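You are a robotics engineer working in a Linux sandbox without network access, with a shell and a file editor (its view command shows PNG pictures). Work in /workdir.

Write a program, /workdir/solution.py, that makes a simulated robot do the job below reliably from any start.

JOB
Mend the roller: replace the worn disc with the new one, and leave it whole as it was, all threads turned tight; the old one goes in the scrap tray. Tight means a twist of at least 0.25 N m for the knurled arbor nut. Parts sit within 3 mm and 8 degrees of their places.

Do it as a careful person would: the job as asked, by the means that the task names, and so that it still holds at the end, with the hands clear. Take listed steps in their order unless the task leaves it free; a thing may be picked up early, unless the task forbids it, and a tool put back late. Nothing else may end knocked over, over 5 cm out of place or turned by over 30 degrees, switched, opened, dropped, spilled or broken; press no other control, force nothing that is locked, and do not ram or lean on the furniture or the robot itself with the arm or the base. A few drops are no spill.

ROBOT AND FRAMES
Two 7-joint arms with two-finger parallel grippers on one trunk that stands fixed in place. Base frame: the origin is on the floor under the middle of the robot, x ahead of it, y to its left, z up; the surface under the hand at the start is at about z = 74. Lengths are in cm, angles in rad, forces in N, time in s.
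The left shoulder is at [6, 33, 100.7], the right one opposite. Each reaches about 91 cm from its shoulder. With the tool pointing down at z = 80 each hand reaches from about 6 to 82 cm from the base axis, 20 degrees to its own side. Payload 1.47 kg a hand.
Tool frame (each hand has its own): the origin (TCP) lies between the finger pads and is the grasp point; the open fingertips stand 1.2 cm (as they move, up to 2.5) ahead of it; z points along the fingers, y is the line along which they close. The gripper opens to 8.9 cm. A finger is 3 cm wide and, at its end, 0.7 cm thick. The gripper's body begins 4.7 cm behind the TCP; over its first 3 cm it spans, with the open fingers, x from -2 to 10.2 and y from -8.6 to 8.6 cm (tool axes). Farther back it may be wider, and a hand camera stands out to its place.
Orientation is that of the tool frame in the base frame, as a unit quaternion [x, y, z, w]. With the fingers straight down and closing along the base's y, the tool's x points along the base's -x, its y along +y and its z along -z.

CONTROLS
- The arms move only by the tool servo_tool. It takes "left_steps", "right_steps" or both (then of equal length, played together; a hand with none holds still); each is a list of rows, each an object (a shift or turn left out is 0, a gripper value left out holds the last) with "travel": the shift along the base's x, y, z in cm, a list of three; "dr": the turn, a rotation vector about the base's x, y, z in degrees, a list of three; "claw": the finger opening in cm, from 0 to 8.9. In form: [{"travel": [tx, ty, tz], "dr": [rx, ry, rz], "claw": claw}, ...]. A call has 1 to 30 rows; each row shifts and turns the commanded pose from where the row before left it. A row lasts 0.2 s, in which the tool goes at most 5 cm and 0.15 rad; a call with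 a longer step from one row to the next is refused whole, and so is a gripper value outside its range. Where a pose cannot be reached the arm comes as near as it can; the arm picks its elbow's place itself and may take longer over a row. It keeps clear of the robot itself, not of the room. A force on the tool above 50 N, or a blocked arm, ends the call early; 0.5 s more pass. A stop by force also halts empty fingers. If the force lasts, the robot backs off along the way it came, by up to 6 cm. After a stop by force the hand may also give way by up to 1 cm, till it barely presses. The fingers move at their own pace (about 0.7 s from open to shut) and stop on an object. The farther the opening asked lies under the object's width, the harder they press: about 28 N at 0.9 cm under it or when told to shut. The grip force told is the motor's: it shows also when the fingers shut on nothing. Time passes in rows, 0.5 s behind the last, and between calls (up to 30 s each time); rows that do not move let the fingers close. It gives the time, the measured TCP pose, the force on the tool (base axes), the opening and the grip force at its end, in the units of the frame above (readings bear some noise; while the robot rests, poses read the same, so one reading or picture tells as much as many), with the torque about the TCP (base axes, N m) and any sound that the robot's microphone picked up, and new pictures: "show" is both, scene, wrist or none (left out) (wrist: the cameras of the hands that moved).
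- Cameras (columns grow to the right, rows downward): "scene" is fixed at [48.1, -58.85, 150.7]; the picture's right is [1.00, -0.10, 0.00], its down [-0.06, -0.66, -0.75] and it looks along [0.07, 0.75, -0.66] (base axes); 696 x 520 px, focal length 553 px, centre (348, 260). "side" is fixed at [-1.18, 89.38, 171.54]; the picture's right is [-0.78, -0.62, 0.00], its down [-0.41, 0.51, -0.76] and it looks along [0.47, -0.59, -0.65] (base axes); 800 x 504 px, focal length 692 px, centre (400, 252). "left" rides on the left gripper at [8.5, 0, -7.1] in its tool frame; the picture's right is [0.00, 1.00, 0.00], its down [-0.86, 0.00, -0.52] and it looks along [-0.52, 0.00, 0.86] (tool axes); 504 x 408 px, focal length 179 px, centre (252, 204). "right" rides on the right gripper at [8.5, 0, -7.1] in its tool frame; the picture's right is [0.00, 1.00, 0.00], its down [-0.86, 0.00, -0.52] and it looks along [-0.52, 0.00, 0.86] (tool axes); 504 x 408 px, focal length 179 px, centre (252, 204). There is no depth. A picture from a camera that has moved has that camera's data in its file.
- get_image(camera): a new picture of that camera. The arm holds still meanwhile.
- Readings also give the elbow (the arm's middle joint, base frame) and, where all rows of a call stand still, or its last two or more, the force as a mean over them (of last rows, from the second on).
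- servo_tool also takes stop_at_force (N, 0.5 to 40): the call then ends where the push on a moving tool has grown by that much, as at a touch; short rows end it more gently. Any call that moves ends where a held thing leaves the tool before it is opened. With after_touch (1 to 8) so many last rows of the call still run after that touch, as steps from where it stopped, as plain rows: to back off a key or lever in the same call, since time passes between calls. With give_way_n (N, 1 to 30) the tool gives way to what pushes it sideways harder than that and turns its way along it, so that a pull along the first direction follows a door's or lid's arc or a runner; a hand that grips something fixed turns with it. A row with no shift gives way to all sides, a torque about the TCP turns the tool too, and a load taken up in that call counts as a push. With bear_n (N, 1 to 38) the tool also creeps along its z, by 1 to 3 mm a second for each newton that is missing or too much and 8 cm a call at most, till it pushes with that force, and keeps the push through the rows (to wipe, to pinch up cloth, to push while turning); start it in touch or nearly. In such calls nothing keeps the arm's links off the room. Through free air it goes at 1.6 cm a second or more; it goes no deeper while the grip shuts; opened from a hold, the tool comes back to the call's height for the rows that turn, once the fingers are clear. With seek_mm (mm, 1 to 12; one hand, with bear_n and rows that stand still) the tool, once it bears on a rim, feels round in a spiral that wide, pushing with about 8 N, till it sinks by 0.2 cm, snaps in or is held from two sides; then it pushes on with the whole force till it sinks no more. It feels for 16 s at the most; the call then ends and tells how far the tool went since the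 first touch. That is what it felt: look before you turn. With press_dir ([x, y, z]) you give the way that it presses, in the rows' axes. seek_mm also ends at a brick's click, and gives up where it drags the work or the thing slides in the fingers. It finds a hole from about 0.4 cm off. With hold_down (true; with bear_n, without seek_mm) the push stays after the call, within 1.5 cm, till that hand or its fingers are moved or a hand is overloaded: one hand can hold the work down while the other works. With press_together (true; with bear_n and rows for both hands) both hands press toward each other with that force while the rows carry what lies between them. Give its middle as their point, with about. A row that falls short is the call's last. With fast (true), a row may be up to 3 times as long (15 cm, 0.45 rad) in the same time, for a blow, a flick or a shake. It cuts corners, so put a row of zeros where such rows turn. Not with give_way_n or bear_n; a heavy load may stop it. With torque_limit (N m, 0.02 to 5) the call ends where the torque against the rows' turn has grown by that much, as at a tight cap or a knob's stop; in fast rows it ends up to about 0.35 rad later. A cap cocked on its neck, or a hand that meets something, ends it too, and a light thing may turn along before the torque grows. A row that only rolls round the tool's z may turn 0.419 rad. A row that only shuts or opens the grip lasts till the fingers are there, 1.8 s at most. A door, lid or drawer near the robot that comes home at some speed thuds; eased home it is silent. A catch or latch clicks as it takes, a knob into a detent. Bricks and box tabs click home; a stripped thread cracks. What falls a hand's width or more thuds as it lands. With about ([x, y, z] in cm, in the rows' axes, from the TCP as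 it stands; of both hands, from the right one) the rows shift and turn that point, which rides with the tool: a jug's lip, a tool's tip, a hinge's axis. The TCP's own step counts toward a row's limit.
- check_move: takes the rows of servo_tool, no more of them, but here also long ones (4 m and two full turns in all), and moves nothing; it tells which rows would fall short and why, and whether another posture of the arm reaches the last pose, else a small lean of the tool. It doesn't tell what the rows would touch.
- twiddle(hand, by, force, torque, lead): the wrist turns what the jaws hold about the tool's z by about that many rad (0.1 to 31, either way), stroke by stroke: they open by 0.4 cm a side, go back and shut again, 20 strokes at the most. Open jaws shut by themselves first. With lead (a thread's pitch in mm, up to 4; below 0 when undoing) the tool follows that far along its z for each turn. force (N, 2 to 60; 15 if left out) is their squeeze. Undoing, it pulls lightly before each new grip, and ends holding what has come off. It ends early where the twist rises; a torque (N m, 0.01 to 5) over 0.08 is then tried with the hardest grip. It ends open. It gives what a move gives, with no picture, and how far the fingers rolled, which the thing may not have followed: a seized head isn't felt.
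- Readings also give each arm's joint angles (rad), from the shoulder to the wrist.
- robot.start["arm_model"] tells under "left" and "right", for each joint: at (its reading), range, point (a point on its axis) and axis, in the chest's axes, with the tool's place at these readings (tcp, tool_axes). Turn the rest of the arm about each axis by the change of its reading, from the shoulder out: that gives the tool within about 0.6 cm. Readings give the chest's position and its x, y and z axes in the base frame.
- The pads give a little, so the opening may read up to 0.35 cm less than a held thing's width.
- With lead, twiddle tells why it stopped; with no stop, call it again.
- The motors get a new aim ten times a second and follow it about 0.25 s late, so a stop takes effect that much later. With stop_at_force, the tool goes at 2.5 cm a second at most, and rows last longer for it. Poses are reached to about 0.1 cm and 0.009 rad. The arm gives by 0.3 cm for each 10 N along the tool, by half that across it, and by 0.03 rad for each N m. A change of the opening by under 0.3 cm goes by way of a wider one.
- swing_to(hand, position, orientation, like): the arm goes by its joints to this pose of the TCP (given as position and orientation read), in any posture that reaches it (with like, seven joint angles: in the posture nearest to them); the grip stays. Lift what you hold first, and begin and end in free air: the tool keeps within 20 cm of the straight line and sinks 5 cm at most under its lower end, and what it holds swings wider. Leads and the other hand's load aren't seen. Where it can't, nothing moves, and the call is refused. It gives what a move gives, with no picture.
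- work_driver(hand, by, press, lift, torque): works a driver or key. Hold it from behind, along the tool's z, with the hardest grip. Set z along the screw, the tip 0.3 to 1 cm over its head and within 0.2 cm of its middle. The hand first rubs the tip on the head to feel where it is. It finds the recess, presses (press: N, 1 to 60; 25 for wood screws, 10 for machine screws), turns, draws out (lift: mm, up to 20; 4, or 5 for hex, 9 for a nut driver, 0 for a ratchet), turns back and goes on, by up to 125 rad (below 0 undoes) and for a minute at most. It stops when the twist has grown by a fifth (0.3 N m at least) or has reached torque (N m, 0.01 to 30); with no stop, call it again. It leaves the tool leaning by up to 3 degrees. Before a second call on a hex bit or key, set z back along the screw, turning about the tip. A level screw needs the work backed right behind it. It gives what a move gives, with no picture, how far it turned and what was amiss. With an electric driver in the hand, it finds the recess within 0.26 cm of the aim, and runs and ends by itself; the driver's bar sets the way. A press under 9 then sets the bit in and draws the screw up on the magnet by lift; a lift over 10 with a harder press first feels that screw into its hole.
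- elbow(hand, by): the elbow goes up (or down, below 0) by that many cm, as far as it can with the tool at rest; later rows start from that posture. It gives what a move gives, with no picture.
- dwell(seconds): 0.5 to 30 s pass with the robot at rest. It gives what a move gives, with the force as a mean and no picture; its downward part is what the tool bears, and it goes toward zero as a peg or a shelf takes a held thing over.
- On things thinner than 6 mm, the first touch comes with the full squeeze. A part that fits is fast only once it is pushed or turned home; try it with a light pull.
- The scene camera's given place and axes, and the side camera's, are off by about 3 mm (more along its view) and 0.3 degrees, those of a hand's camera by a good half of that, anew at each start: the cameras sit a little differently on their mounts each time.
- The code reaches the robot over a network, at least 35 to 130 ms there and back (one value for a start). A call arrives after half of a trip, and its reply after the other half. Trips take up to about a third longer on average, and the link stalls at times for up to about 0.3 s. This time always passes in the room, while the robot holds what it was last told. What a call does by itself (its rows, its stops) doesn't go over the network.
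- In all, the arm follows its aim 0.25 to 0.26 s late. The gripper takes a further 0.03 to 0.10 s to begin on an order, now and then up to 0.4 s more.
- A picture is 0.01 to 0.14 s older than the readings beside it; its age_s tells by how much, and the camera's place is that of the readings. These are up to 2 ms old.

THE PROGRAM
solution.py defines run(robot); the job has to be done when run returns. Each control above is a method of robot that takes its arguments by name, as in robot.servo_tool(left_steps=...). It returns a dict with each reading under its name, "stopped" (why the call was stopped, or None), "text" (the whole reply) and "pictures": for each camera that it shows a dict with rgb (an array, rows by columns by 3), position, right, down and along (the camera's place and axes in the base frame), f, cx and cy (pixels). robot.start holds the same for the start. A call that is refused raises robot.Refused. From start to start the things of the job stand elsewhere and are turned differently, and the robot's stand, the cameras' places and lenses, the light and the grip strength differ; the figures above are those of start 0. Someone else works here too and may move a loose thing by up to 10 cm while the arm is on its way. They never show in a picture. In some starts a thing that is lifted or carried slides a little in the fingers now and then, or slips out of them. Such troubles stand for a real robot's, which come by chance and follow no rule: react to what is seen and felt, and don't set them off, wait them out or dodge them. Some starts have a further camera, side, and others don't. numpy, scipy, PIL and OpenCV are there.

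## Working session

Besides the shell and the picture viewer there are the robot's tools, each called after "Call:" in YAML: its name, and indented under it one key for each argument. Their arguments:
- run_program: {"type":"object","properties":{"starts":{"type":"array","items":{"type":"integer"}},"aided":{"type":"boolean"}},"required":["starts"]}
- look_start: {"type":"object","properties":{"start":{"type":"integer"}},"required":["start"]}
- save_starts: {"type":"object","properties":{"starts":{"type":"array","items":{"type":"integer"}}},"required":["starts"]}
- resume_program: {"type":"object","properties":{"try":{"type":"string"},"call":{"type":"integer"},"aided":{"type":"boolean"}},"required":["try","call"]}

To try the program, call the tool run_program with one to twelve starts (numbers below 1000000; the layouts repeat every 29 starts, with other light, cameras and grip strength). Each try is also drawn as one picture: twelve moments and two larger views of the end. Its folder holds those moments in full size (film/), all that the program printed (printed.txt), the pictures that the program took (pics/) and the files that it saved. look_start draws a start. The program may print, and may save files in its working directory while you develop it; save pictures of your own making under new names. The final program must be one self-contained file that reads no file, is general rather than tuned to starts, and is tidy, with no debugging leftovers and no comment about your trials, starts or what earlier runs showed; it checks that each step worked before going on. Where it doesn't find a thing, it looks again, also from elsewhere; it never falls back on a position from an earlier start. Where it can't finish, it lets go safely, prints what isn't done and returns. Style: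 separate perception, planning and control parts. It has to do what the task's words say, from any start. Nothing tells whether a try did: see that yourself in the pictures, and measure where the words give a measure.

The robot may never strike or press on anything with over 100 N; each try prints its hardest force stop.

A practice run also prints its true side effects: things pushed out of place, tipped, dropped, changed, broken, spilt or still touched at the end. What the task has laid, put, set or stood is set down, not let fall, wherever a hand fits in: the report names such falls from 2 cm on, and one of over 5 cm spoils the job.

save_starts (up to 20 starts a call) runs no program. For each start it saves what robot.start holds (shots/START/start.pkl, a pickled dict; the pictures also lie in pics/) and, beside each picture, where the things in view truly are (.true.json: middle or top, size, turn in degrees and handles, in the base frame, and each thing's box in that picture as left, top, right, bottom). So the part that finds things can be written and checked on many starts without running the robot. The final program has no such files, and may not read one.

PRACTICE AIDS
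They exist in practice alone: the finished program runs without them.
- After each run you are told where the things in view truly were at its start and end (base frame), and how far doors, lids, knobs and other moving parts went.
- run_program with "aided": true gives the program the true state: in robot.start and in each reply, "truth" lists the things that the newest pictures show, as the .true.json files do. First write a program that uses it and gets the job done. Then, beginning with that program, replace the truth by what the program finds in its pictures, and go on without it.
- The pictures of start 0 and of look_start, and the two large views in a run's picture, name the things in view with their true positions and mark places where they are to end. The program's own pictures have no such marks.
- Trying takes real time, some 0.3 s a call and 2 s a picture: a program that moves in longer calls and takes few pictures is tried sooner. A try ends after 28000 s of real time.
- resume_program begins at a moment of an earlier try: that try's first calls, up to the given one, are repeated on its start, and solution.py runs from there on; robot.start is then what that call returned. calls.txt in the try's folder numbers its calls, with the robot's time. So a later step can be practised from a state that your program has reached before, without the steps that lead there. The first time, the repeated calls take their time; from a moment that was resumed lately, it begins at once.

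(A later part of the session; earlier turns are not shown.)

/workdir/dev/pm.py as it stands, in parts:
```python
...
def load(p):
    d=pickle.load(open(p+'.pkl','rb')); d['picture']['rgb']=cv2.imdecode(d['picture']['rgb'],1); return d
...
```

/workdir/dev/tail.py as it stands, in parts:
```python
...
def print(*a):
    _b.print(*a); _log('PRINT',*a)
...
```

```bash
cd /workdir && python3 - <<'E'
import json
for t in json.load(open('shots/0/pics/000_scene.true.json')):
    print(t) if isinstance(t,dict) else print(t)
E
head -c 1500 shots/0/pics/000_scene.true.json; echo; head -5 runs/023_start7/calls.txt | cut -c1-300; sed -n '234,240p' runs/023_start7/calls.txt | cut -c1-400; cat dev/pm.py; ls runs/023_start0 | head -50 | tr '\n' ' '
```

```text
time_s
things
{"time_s": 0.0, "things": [{"name": "disc", "centre": [61.5, 13.0, 79.3], "size": [10.0, 10.0, 2.2], "yaw": -90.0, "tilt": 0, "foot_top_z": [78.2, 80.4], "box": [353, 286, 407, 314]}, {"name": "disc", "centre": [61.5, 13.0, 82.5], "size": [10.0, 10.0, 2.2], "yaw": -90.0, "tilt": 0, "foot_top_z": [81.4, 83.6], "box": [353, 273, 408, 301]}, {"name": "disc", "centre": [50.7, 36.3, 75.1], "size": [10.0, 10.0, 2.2], "yaw": 177.0, "tilt": 0, "foot_top_z": [74.0, 76.2], "box": [293, 221, 338, 252]}, {"name": "disc", "centre": [61.5, 13.0, 88.9], "size": [10.0, 10.0, 2.2], "yaw": -90.0, "tilt": 0, "foot_top_z": [87.8, 90.0], "box": [354, 238, 411, 275]}, {"name": "roller flange", "centre": [61.5, 13.0, 90.5], "size": [5.4, 5.4, 1.0], "yaw": -90.0, "tilt": 0, "foot_top_z": [90.0, 91.0], "box": [367, 236, 399, 257]}, {"name": "knurled arbor nut", "centre": [61.5, 13.0, 92.0], "size": [4.0, 3.8, 2.0], "yaw": -90.0, "tilt": 0, "foot_top_z": [91.0, 93.0], "box": [371, 226, 395, 247]}, {"name": "worn disc", "centre": [61.5,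 13.0, 85.7], "size": [10.0, 10.0, 2.2], "yaw": -90.0, "tilt": 0, "foot_top_z": [84.6, 86.8], "box": [354, 261, 409, 288]}, {"name": "scrap", "top": [57.7, -12.0, 74.4], "size": [15.2, 15.2], "yaw": -86.0}, {"name": "scrap tray", "centre": [57.7, -12.0, 75.7], "size": [16.0, 16.0, 3.5], "yaw": -86.0, "tilt": 0, "foot_top_z": [74.0, 77.5], "box": [321, 368, 443, 481]}]}
1 9.6 s servo_tool
2 11.4 s servo_tool
3 17.9 s servo_tool
4 19.0 s dwell
5 19.1 s get_image
234 670.5 s servo_tool
235 672.1 s servo_tool
236 673.4 s servo_tool
237 676.3 s servo_tool
238 679.1 s servo_tool
239 680.0 s servo_tool
240 680.9 s servo_tool
"""pm.py out.png zoom cols  run/pNNN[:x,y,z,half] ...  -- montage of saved pictures, optional crop round a world point"""
import sys,pickle,cv2,numpy as np
def load(p):
    d=pickle.load(open(p+'.pkl','rb')); d['picture']['rgb']=cv2.imdecode(d['picture']['rgb'],1); return d
if __name__=='__main__':
    out,size,cols=sys.argv[1],int(sys.argv[2]),int(sys.argv[3]); tiles=[]
    for a in sys.argv[4:]:
        p,_,c=a.partition(':'); d=load(p); pic=d['picture']; im=pic['rgb'][:,:,::-1].copy()
        if c:
            x,y,z,h=map(float,c.split(',')); v=np.array([x,y,z])-pic['position']
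            dep=v@pic['along']; u=pic['cx']+pic['f']*(v@pic['right'])/dep; w=pic['cy']+pic['f']*(v@pic['down'])/dep; r=pic['f']*h/dep
            s=size/(2*r); M=np.array([[s,0,-s*(u-r)],[0,s,-s*(w-r)]]); im=cv2.warpAffine(im,M,(size,size),flags=cv2.INTER_CUBIC)
        else:
            s=size/im.shape[1]; im=cv2.resize(im,None,fx=s,fy=s,interpolation=cv2.INTER_CUBIC); im=np.pad(im,((0,size-im.shape[0]),(0,0),(0,0)))
        cv2.putText(im,p.split('_')[-1],(3,14),0,0.45,(0,255,255),1); tiles.append(im)
    while len(tiles)%cols: tiles.append(tiles[0]*0)
    cv2.imwrite(out,np.vstack([np.hstack(tiles[i:i+cols]) for i in range(0,len(tiles),cols)]))
calls.txt film film.png log.txt p005.pkl p013.pkl p016.pkl p019.pkl p022.pkl p026.pkl p029.pkl p047.pkl p060.pkl p064.pkl p069.pkl p074.pkl p100.pkl p112.pkl p119.pkl p136.pkl p148.pkl p157.pkl p168.pkl p171.pkl p175.pkl p180.pkl p197.pkl p200.pkl p204.pkl p209.pkl p232.pkl p235.pkl p239.pkl p244.pkl p261.pkl p264.pkl p268.pkl p273.pkl p289.pkl p292.pkl p296.pkl p301.pkl p325.pkl p328.pkl p332.pkl p337.pkl p354.pkl p357.pkl p361.pkl p366.pkl 
```

```bash
cd /workdir && ls -lt exp dev | head -70; sed -n 1,60p $(ls -t exp/*scoop* 2>/dev/null | head -1)
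```

```text
dev:
total 1004
-rw-r--r-- 1 agent agent   1082 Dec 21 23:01 far3.txt
-rw-r--r-- 1 agent agent    159 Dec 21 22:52 edit.py
-rw-r--r-- 1 agent agent   1223 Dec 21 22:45 t_iso.py
-rw-r--r-- 1 agent agent    962 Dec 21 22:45 far2.txt
-rw-r--r-- 1 agent agent   1744 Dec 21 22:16 t_far.py
-rw-r--r-- 1 agent agent   1777 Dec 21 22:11 t_fall.py
-rw-r--r-- 1 agent agent    641 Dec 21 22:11 t_feat3.py
-rw-r--r-- 1 agent agent 162352 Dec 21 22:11 feat.pkl
-rw-r--r-- 1 agent agent   1854 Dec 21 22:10 t_feat2.py
-rw-r--r-- 1 agent agent    788 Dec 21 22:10 t_feat.py
-rw-r--r-- 1 agent agent 722624 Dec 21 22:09 insp1.pkl
-rw-r--r-- 1 agent agent   1591 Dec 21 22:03 t_insp.py
-rw-r--r-- 1 agent agent   1935 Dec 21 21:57 t_cal.py
-rw-r--r-- 1 agent agent   1007 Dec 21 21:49 bias.py
-rw-r--r-- 1 agent agent    410 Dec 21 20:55 sum.py
-rw-r--r-- 1 agent agent   2141 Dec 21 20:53 t_regrasp.py
-rw-r--r-- 1 agent agent   2255 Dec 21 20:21 t_plan.py
-rw-r--r-- 1 agent agent   1438 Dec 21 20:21 lint.py
-rw-r--r-- 1 agent agent   5742 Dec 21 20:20 tail.py
-rw-r--r-- 1 agent agent   1425 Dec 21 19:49 t_open.py
-rw-r--r-- 1 agent agent   1463 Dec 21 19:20 t_show.py
-rw-r--r-- 1 agent agent   1850 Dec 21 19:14 t_reg.py
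-rw-r--r-- 1 agent agent   1342 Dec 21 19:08 hull.py
-rw-r--r-- 1 agent agent   1244 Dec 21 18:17 pm.py
-rw-r--r-- 1 agent agent    975 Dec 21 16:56 t_fit2.py
-rw-r--r-- 1 agent agent   3171 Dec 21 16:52 t_fit.py
-rw-r--r-- 1 agent agent   1596 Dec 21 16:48 t_survey.py
drwxr-xr-x 2 agent agent   4096 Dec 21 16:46 __pycache__
-rw-r--r-- 1 agent agent   1543 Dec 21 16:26 col.py
-rw-r--r-- 1 agent agent   1031 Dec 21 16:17 geo.py
-rw-r--r-- 1 agent agent    915 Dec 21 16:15 ortho.py
-rw-r--r-- 1 agent agent   2837 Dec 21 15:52 xlib.py
-rw-r--r-- 1 agent agent   1354 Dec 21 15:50 kin.py
-rw-r--r-- 1 agent agent   1213 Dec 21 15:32 rect.py
-rw-r--r-- 1 agent agent    883 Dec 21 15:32 mont.py

exp:
total 24
-rw-r--r-- 1 agent agent  477 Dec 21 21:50 calib.py
-rw-r--r-- 1 agent agent 2229 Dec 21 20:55 inject.py
-rw-r--r-- 1 agent agent 4297 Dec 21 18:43 drops.py
-rw-r--r-- 1 agent agent 4089 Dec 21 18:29 scoop.py
-rw-r--r-- 1 agent agent 2588 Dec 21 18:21 chord.py

def dirn(a): return np.array([np.cos(a), np.sin(a), 0.0])
def slanted(pose, toward, angle): return Pose(spin(angle*np.cross(-UP, dirn(toward))) @ pose.R, pose.p)
def tilt_to(arm, goal, step=3.0):
    start = arm.pose; v = spin_vector(goal.R @ start.R.T)
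    n = int(np.ceil(1.5*max(length(v)/0.14, length(goal.p-start.p)/step, 1)))
    sh = np.linspace(0,1,n+1); sh = sh*sh*(3-2*sh)
    return arm.play([{"travel": ((goal.p-start.p)*d).tolist(), "dr": np.degrees(v*d).tolist()} for d in np.diff(sh)])
def disc(job):
    for cam in ('scene','left','right'):
        job.rig.picture(cam)
        o=[t for t in _S['truth'] if t['name']=='disc' and length(np.array(t['centre'][:2])-job.layout.arbor[:2])>2]
        if o: return o[0]
def show(job, name, A):
    t=disc(job)
    _log('   ##', name, t and (t['centre'], t['tilt'], t['foot_top_z']), 'q', _np(A.reading('joint angles'),1), 'T', A.reading('ft_torque'))
def check(A, poses):
    rows=[]; last=A.pose
    for q in poses:
        rows.append({"travel":(q.p-last.p).tolist(),"dr":np.degrees(spin_vector(q.R@last.R.T)).tolist()}); last=q
    r=A.rig.robot.r.check_move(**{A.side+'_steps':rows})
    _log('CHECK', {k:v for k,v in r.items() if k not in ('pictures','truth')})
def _exp(robot):
    job = Job(robot); views = job.survey(); lay = job.layout
    known = [(lay.arbor[:2], 11), (lay.parts[0].pose.p[:2], 7), (lay.tray.p[:2], 14.0)]
    lay.open_map = open_bench(lay.grid, views, known)
    part=lay.parts[0]; A=job.worker; sg=1.0 if A.side=='left' else -1.0
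    spot=lay.free_spot([A.side], part); _log('spot',spot)
    for k in range(4):
        t=disc(job)
        if t['tilt']>170: break
        part.pose=Pose.level(np.array(t['centre'])+[0,0,1.1]); part.where=ON_BENCH
        job.persist(job.pick, A, part)
        az=bearing(A.side,spot)+(-1 if spot[1]>lay.arbor[1] else 1)*1.9
        job.travel(A, hand_pose([*spot,99],az))
        A.load=None
        check(A,[slanted(hand_pose([*spot,92],az),az,1.0),slanted(hand_pose([*spot,92],az),az,2.0)])
        tilt_to(A, slanted(hand_pose([*spot,92],az),az,2.0)); A.set_fingers(8.9)
        tilt_to(A, hand_pose([*spot,99],az)); show(job,'dropped',A)
    t=disc(job); c=np.array([*t['centre'][:2],74.0])
    if t['tilt']<170: return
    az=bearing(A.side,c)+(-1 if c[1]>lay.arbor[1] else 1)*1.3
    if dirn(az)@(lay.arbor-c)<0: az-=2*(-1 if c[1]>lay.arbor[1] else 1)*1.3
    hand=-np.sign(wrap(az-bearing(A.side,c)))
    def H(back,height,gap,az,hand):
        R=slanted(hand_pose(c,az+hand*np.pi/2),az,np.pi/4).R
        tip=np.array([0,-np.sign(R[2,1])*gap/2,finger_reach(gap)])
        return Pose(R,c-back*dirn(az)+height*UP-R@tip)
    G=3.2
    job.travel(A, hand_pose([*H(6.2,0,G,az,hand).p[:2],99],az+hand*np.pi/2),G)
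    check(A,[H(6.2,12,G,az,hand),H(6.2,0.5,G,az,hand),H(1,7,G,az,hand)])
    A.move(H(6.2,12,G,az,hand)); A.feel_down(H(6.2,0.5,G,az,hand),0.8); z0=A.pose.p[2]-H(6.2,0.5,G,az,hand).p[2]; _log('touch',z0); show(job,'touched',A)
    A.approach(A.pose.shifted(0.1*UP),step=0.05); A.approach(A.pose.shifted(2.3*dirn(az)),step=0.15,guard=6.0); A.look(); show(job,'under',A)
    p0=A.pose
    for fw,up in ((0.4,1.0),(1.0,2.2),(1.9,3.9),(2.9,5.5)):
        A.approach(p0.shifted(fw*dirn(az)+up*UP),step=0.2,guard=6.0); A.look(); show(job,'lift',A)
    A.set_fingers(0.0); A.look(); show(job,'shut',A)
    A.rise(6.0); show(job,'up',A)
    if A.gap<0.8: return
    A.move(hand_pose([*c[:2],89],az+hand*np.pi/2)); A.look(); show(job,'hanging',A)
```

```bash
cd /workdir && cat dev/t_insp.py; grep -n "image" runs/023_start4/log.txt | sed -n 14,26p; sed -n 162,190p runs/023_start4/log.txt | cut -c1-200
```

```text
"""rerun find_fallen on all logged close inspections; saves sightings with truth"""
import sys,glob,re,pickle,time,numpy as np
sys.path[:0]=['.','dev']
from pm import load
import clean as S
from clean import *
from t_reg import view
from multiprocessing import Pool
K={k.name:k for k in (NUT,FLANGE,SPACER,DISC,WORN)}
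TN={'nut':'knurled arbor nut','flange':'roller flange'}
def cases(pats):
    for pat in pats:
      for d in sorted(glob.glob('runs/%s*'%pat)):
        L=open(d+'/log.txt').read().split('\n')
        for i,l in enumerate(L):
            m=re.match(r'>> inspect (.*) \[(.*), (.*)\]',l)
            if not m: continue
            ps=[]
            for q in L[i+1:i+40]:
                if q.startswith('>>') or q.startswith('PRINT') or q.startswith('     seen'): break
                n=re.match(r'#(\d+) image',q)
                if n: ps.append('%s/p%03d'%(d,int(n.group(1))))
            if len(ps)==3: yield m.group(1),np.array([float(m.group(2)),float(m.group(3))]),ps
def truth(ds,name,xy):
    o=[t for d in ds[::-1] for t in (d['truth'] or []) if t['name']==TN.get(name,name)]
    return min(o,key=lambda t:length(np.array(t['centre'][:2])-xy)) if o else None
def work(c):
    name,xy,ps=c; ds=[load(p) for p in ps]; vs=[view(S,d) for d in ds]
    f=find_fallen(vs,K[name],np.append(xy,73.95),3.0)
    return name,xy,ps,truth(ds,name,xy),[(s.pose.R,s.pose.p,s.support) for s in f]
if __name__=='__main__':
    cs=list(cases(sys.argv[2:])); t=time.time()
    with Pool(2) as p: r=p.map(work,cs,4)
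    pickle.dump(r,open(sys.argv[1],'wb')); print(len(r),time.time()-t)
154:#98 image left
157:#101 image left
160:#104 image left
165:#107 image left
170:#110 image left
176:#114 image left
181:#119 image left
186:#124 image left
192:#128 image left
197:#131 image left
202:#134 image left
208:#138 image left
213:#143 image left
>> look_round left  disc
#105 t419 l 13r [-4.76, -33.71, 11.48] claw 8.9 g- -> p[42.93, 8.34, 98.94] h-34.0 lean[-0.1, -0.2] F[-0.5, -0.5, -0.5] gap8.88 q7 -0.0  
#106 t420 l dwell g- -> p[42.93, 8.34, 98.94] h-34.1 lean[-0.1, -0.2] F[-0.4, 0.7, 0.3] gap8.88 q7 -0.0  
#107 image left
     leads []  TRUE [51.5, 23.0, 83.6] yaw 0 tilt 0
>> look_round left  disc
#108 t441 l 6r [-8.47, 14.68, 0.0] claw 8.9 g- -> p[34.54, 23.08, 98.89] h-19.0 lean[-0.1, 0.2] F[0.6, -0.3, 1.1] gap8.88 q7 0.0  
#109 t442 l dwell g- -> p[34.52, 23.08, 98.82] h-19.1 lean[-0.1, 0.2] F[0.0, 0.6, 0.2] gap8.88 q7 0.0  
#110 image left
     leads [[45.9, 19.0], [46.4, 39.6], [45.8, 19.1], [46.6, 39.5]]  TRUE [51.5, 23.0, 83.6] yaw 0 tilt 0
>> inspect disc [45.86, 18.97]
#111 t461 l 20r [11.07, -6.6, -7.33] claw 8.9 g- -> p[45.61, 16.45, 91.6] h83.8 lean[0.0, 0.2] F[-0.1, -0.9, -0.1] gap8.88 q7 1.8  
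#112 t462 l 3r [-0.02, 0.03, -1.11] g5.0 -> p[45.53, 16.41, 90.46] h83.7 lean[-0.1, 0.1] F[0.7, -0.1, 0.0] gap8.88 q7 1.8  
#113 t463 l dwell g- -> p[45.54, 16.42, 90.49] h83.7 lean[0.0, 0.2] F[0.3, -0.6, 0.9] gap8.88 q7 1.8  
#114 image left
#115 t464 l 2r [0.0, 0.0, 1.0] g- -> p[45.5, 16.48, 91.47] h83.7 lean[0.1, -0.3] F[0.3, 0.1, 0.0] gap8.88 q7 1.8  
#116 t469 l 20r [-2.0, 3.32, 0.02] claw 8.9 g- -> p[43.56, 19.75, 91.56] h-19.5 lean[0.3, -0.2] F[-0.3, 0.2, -1.0] gap8.88 q7 -0.0  
#117 t470 l 3r [-0.06, 0.05, -1.07] g5.0 -> p[43.46, 19.84, 90.36] h-19.5 lean[-0.3, 0.1] F[0.8, -0.9, -0.2] gap8.88 q7 -0.0  
#118 t471 l dwell g- -> p[43.47, 19.83, 90.4] h-19.5 lean[-0.2, -0.1] F[-0.7, 0.1, 0.5] gap8.88 q7 -0.0  
#119 image left
#120 t472 l 2r [0.0, 0.0, 1.11] g- -> p[43.42, 19.86, 91.5] h-19.5 lean[-0.2, -0.1] F[-0.2, -0.7, 0.6] gap8.88 q7 -0.0  
#121 t477 l 20r [3.78, 1.22, 5.19] claw 8.9 g- -> p[47.27, 21.05, 96.77] h-122.5 lean[0.1, 0.1] F[0.9, -0.3, -0.1] gap8.88 q7 -1.9  
#122 t480 l 10r [-0.07, 0.03, -4.83] g5.0 -> p[47.2, 21.01, 91.98] h-122.4 lean[0.1, 0.1] F[-0.3, 0.0, -0.1] gap8.88 q7 -1.9  
#123 t481 l dwell g- -> p[47.19, 21.01, 91.99] h-122.5 lean[0.1, 0.1] F[-0.8, 0.3, -0.5] gap8.88 q7 -1.9  
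#124 image left
     seen [([46.0, 19.05, 78.42], 116, np.float64(0.47)), ([45.87, 19.0, 79.17], 121, np.float64(0.21)), ([46.39, 20.6, 78.13], 119, np.float64(-0.35))]  TRUE [46.0, 19.1, 78.4] tilt 114
>> look_round left  disc
#125 t487 l 2r [0.0, 0.0, 4.7] g- -> p[47.05, 21.09, 96.64] h-122.4 lean[0.3, -0.2] F[-0.3, 0.8, -0.8] gap8.88 q7 -1.9  
#126 t491 l 19r [12.91, -12.79, 2.3] claw 8.9 g- -> p[60.14, 8.24, 99.02] h-24.6 lean[-0.1, -0.1] F[-0.2, 0.5, 0.1] gap8.88 q7 -0.0  
```

```bash
cd /workdir && grep -n -A22 ">> inspect" runs/023_start5/log.txt | grep -E "inspect|image|seen" | sed -n 11,16p | cut -c1-120; grep -n -A22 ">> inspect" runs/023_start16/log.txt | grep -E "inspect|image|seen" | sed -n 6,11p | cut -c1-120
```

```text
308-#211 image left
312-#214 image left
342:>> inspect disc [55.45, 11.7]
346-#235 image left
351-#240 image left
356-#245 image left
291-#201 image left
296-#204 image left
298:>> inspect disc [67.32, 15.14]
302-#208 image left
307-#213 image left
312-#218 image left
```

```bash
cd /workdir && python3 dev/pm.py pics/lean.png 420 3 runs/023_start4/p114:46,19,78.4,10 runs/023_start4/p119:46,19,78.4,10 runs/023_start4/p124:46,19,78.4,10 runs/023_start5/p235:54.2,14.4,78.9,10 runs/023_start5/p240:54.2,14.4,78.9,10 runs/023_start5/p245:54.2,14.4,78.9,10 runs/023_start16/p208:67.1,15.1,78.9,10 runs/023_start16/p213:67.1,15.1,78.9,10 runs/023_start16/p218:67.1,15.1,78.9,10
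```

```text
(no output)
```

View /workdir/pics/lean.png

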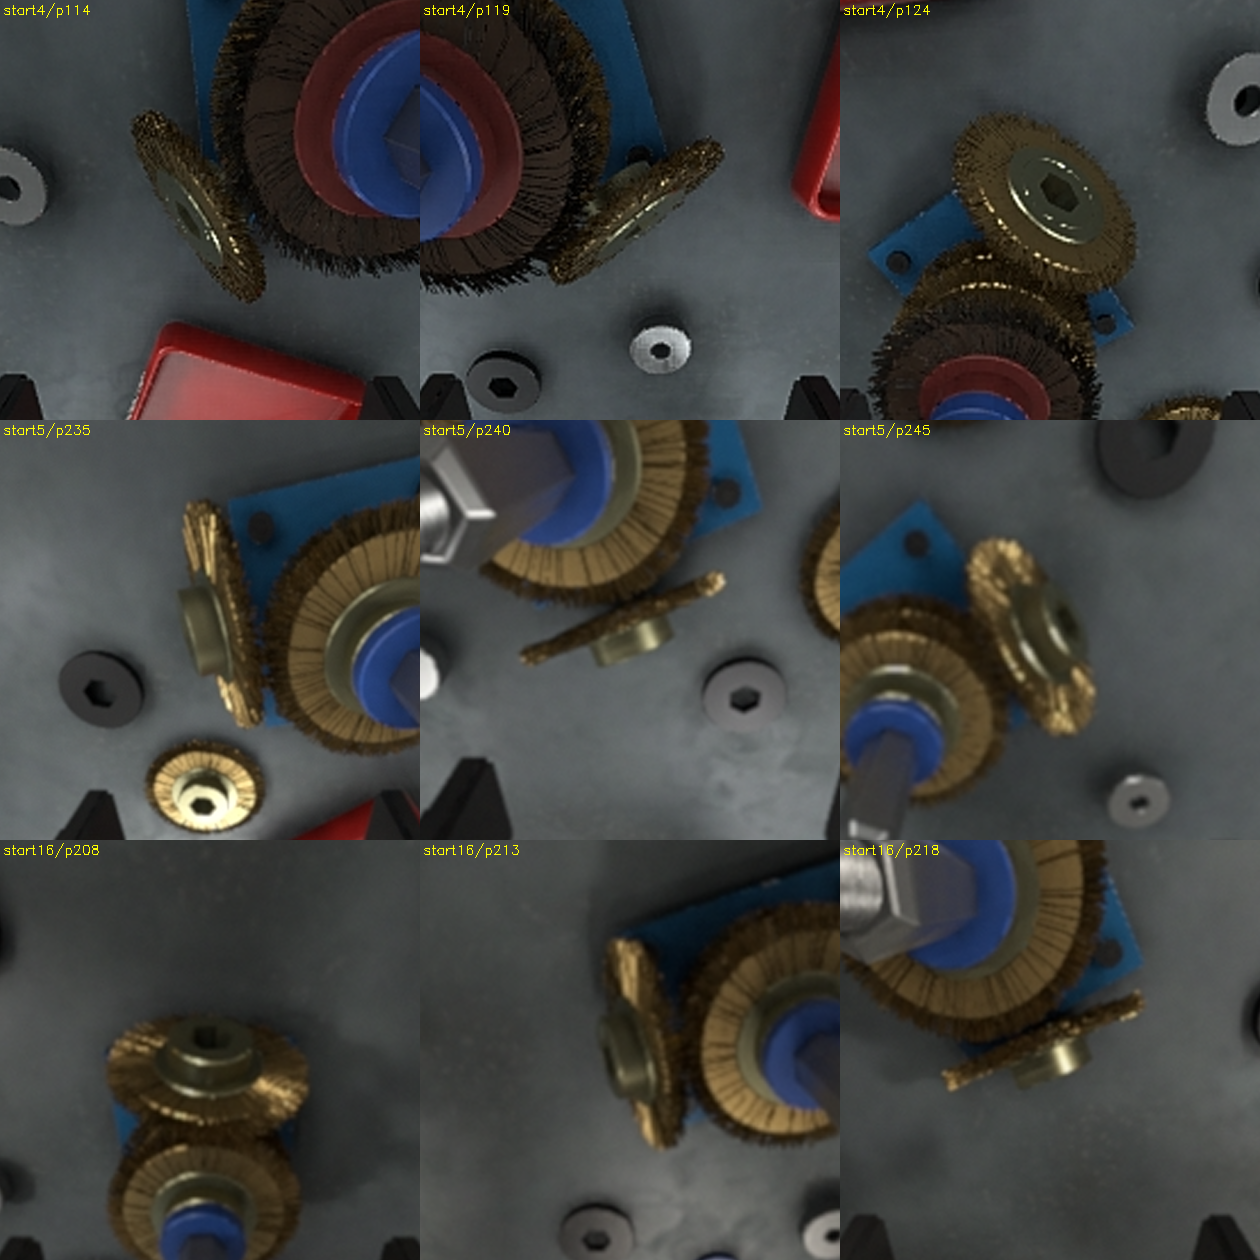

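```bash
cd /workdir && cat dev/t_regrasp.py; cat dev/t_reg.py | head -30; cat dev/t_fall.py; cat dev/hull.py
```

```text
import sys,time,pickle,glob; sys.path[:0]=['.','dev']
from t_open import layout
from clean import *
j,L,views,around=layout('runs/015_start13'); L.map_bench(views+around); w=j.worker.side; A=L.arbor
d=lambda a:int(round(np.degrees(a)))
def case(kind,lean,dirn,off):
    p=Part(kind,kind.stood(spin(np.radians(lean)*toward(np.radians(dirn)+np.pi/2)),np.array([A[0]+off[0],A[1]+off[1],74.4 if off[1]<-20 else 74.])),LOST,90.); L.parts.append(p)
    out=[]
    for k in range(4):
        t0=time.time(); L.note_fallen(p,p.pose)
        if p.where==ON_BENCH: out.append('flat'); break
        plans=L.regrasps(w,p,0)
        if not plans: out.append('NO PLAN tilt %d'%d(p.pose.tilt)); break
        pl=plans[0]; h=pl.path[0]; spot=L.free_spot([w],p,p.place); sd=L.set_downs(w,p,pl.grip,spot)[0]
        p.pose=sd.path[0]@pl.grip
        out.append('[%d plans; lean %d off %d cost %.1f grip %s lev %s -> tilt %d z %.2f  %.1fs]'%(len(plans),180-d(h.tilt),d(wrap(h.turn-bearing(w,h.p))),pl.cost,kind.middle(pl.grip).round(1),[d(x) for x in levelling(pl.grip)],d(p.pose.tilt),kind.levels(p.pose)[0],time.time()-t0))
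        t=p.pose.tilt
        if t<0.7: p.pose=kind.stood(np.eye(3),spot)
        elif is_pinch(pl.grip): p.pose=kind.stood(np.eye(3),spot)
    print(kind.name,lean,dirn,off,*out); L.parts.remove(p)
for dirn in (0,):
    for kind,lean in ((NUT,180),(NUT,90),(NUT,35),(SPACER,90),(FLANGE,90),(DISC,180),(DISC,160),(DISC,15),(DISC,90)):
        case(kind,lean,dirn,(-18,0))
for kind,lean,dirn,off in ((NUT,0,0,(-8.2,0)),(NUT,0,0,(0,8.2)),(NUT,180,0,(-8.2,0)),(NUT,180,0,(8.2,0)),(NUT,90,0,(-8,0)),(NUT,90,90,(-8,0)),(SPACER,0,0,(-8.1,0)),(SPACER,25,180,(-7.1,0)),(FLANGE,20,180,(-7.5,0)),(DISC,14,180,(-8,0)),(DISC,14,90,(0,8)),(DISC,166,0,(-8,0)),(DISC,180,0,(-11.2,0)),(DISC,60,180,(-8,0)),(DISC,120,180,(-8,0)),(DISC,14,0,(8,0)),(DISC,10,180,(-7,0)),(DISC,0,0,(-11.2,0)),(DISC,35,180,(-8.5,0)),(DISC,0,0,(11.2,0)),(SPACER,0,0,(8.1,0)),(SPACER,90,0,(-6.6,0)),(SPACER,90,90,(-8.1,0)),(FLANGE,0,0,(0,8.8)),(NUT,0,0,(-3.6,-20.6)),(NUT,180,0,(-3.6,-20.6)),(NUT,90,0,(-3.6,-20.6)),(DISC,180,0,(-3.6,-20.6))):
    case(kind,lean,dirn,off)
"""regression: old vs new find_part on saved pictures with truth"""
import sys,glob,time,importlib.util,numpy as np
sys.path[:0]=['.','dev','old']
from pm import load
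import clean as N, clean1 as O
NM={'knurled arbor nut':'NUT','roller flange':'FLANGE','spacer':'SPACER','disc':'DISC','worn disc':'WORN'}
def view(S,d):
    T=S.Pose(*d['tool']); return S.View(d['picture'],T@S.Pose(*d['eye']),d['balance'],T,d['gap'])
if __name__=='__main__':
    rng=np.random.default_rng(0); res={}; tm={'O':0,'N':0}
    for f in sorted(glob.glob('runs/015_*/p*.pkl'))[::int(sys.argv[1])]:
        if int(f[-7:-4])<30: continue
        d=load(f[:-4])
        if 'tool' not in d: continue
        tcp=d['tool'][1]
        ts=[t for t in d['truth'] if t['name'] in NM and t['tilt']<2 and np.hypot(*(np.array(t['centre'][:2])-tcp[:2]))<1.5 and t['centre'][2]<tcp[2]]
        if not ts: continue
        t=max(ts,key=lambda t:t['centre'][2]); top=np.array([*t['centre'][:2],t['foot_top_z'][1]])
        if tcp[2]-top[2]>9: continue
        off=np.append(rng.uniform(-.5,.5,2),0); held=d['load'] is not None
        for nm,S in (('O',O),('N',N)):
            k=getattr(S,NM[t['name']]); t0=time.time()
            s=S.find_part(view(S,d),k,S.Pose.level(top+off),1.5 if held else 2.5,coloured=not held,**(dict(height_sd=.4,tilt_sd=.1) if held else {})); tm[nm]+=time.time()-t0
            e=[np.nan]*6 if s is None else [*(d['tool'][0].T@(s.pose.p-top)),np.degrees(S.wrap(s.pose.turn-np.radians(t['yaw']+90),S.SIXTH)) if k.hexagonal else 0,np.degrees(np.arccos(min(abs(s.pose.R[2,2]),1))),s.support]
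            res.setdefault((k.name,held,nm),[]).append(e)
    for k,v in sorted(res.items()):
        v=np.array(v); print(k,len(v),'miss',np.isnan(v[:,0]).sum(),'med',np.nanmedian(v,0).round(2),'sd',np.nanstd(v,0).round(2),'minsup %.2f'%np.nanmin(v[:,5]))
    print(tm)
import sys,glob,time,pickle,numpy as np
sys.path[:0]=['.','dev']
from pm import load
from t_reg import view
import clean as S
from multiprocessing import Pool
K={k.name:k for k in (S.NUT,S.FLANGE,S.SPACER,S.DISC,S.WORN)}
def cases():
    for f in sorted(glob.glob('runs/018_*/drop*.pk')):
        d=pickle.load(open(f,'rb')); d['dir']=f.rsplit('/',1)[0]
        if np.hypot(*(np.array(d['truth']['centre'][:2])-d['arbor'][:2]))>2 and '%s/p%03d'%(d['dir'].split('start')[1],d['shots'][2]) not in ('11/p235','15/p255','4/p247','9/p060'): yield d
def err(k,s,t):
    tl=np.degrees(s.pose.tilt); tt=t['tilt']
    if k.reversible: tl,tt=min(tl,180-tl),min(tt,180-tt)
    return k.middle(s.pose)-t['centre'],tl-tt
def close(d):
    S.cv2.setNumThreads(1)
    k=K[d['kind']]; t=d['truth']; vs=[view(S,load('%s/p%03d'%(d['dir'],n))) for n in d['shots'][1:]]
    t0=time.time(); spot=np.array([*t['centre'][:2],74.0])+[0.5,-0.4,0]
    f=S.find_fallen(vs,k,spot,3.0); name='%s/p%03d %s tilt %d'%(d['dir'][5:],d['shots'][2],k.name,t['tilt'])
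    if not f: return False,k.name,np.nan,np.nan,name+' NONE'
    e,dt=err(k,f[0],t); ok=S.length(e)<0.3 and abs(dt)<5
    wrong=[s.support for s in f if S.length(err(k,s,t)[0])>0.5 or abs(err(k,s,t)[1])>15]
    w=max(wrong,default=-1)
    return ok,k.name,f[0].support,w,name+' e %s dt %.1f sup %.2f wrong %.2f  %.1fs'%(e.round(2),dt,f[0].support,w,time.time()-t0)
if __name__=='__main__':
    with Pool(2) as p: r=p.map(close,list(cases()))
    for ok,k,s,w,txt in r:
        if not ok or s-w<0.3 or s<1.3: print(ok,txt)
    for k in K:
        s=np.array([(x[2],x[3]) for x in r if x[1]==k and x[0]]); print(k,len(s),sum(x[1]==k for x in r),'sup',np.percentile(s[:,0],[0,10,50,100]).round(2),'wrong',np.percentile(s[:,1],[50,90,100]).round(2))
import pickle,sys,cv2,numpy as np
sys.path.insert(0,'.')
import clean as S
tiles=[]
for n,cam,side in ((0,'side','left'),(0,'side','right'),(0,'scene','right'),(3,'scene','right'),(9,'scene','right'),(14,'scene','right')):
    st=pickle.load(open(f'shots/{n}/start.pkl','rb'))
    if cam not in st['pictures']: continue
    p=st['pictures'][cam]; v=S.View(p,S.camera_pose(p),np.ones(3))
    T=S.Pose(S.Rotation.from_quat(st[side+'_orientation']).as_matrix(),np.array(st[side+'_position']))
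    c=v.project(T.apply(np.array([0,0,-12.]))); r=p['f']*22/S.length(T.p-v.origin); s=300/r
    im=cv2.warpAffine(np.ascontiguousarray(p['rgb'][:,:,::-1]),np.array([[s,0,-s*(c[0]-r)],[0,s,-s*(c[1]-r)]]),(600,600),flags=cv2.INTER_CUBIC)
    P=lambda q:tuple(int(x) for x in (v.project(T.apply(np.array(q,float)))-(c-r))*s)
    for x in (-10,-5,0,5,10): cv2.line(im,P([x,0,2]),P([x,0,-30]),(0,255,0) if x else (0,0,255),1)
    for z in range(0,-31,-5): cv2.line(im,P([-10,0,z]),P([10,0,z]),(0,255,0),1)
    cv2.putText(im,'+x',P([11,0,0]),0,0.5,(0,255,255),1)
    print(n,cam,side,T.inverse().apply(v.origin).round(0))
    tiles.append(im)
cv2.imwrite('pics/hull.png',np.vstack([np.hstack(tiles[:3]),np.hstack(tiles[3:6])]))
st=pickle.load(open('shots/0/start.pkl','rb')); m=st['arm_model']['left']
print({k:np.round(v,2).tolist() for k,v in m.items()})
```

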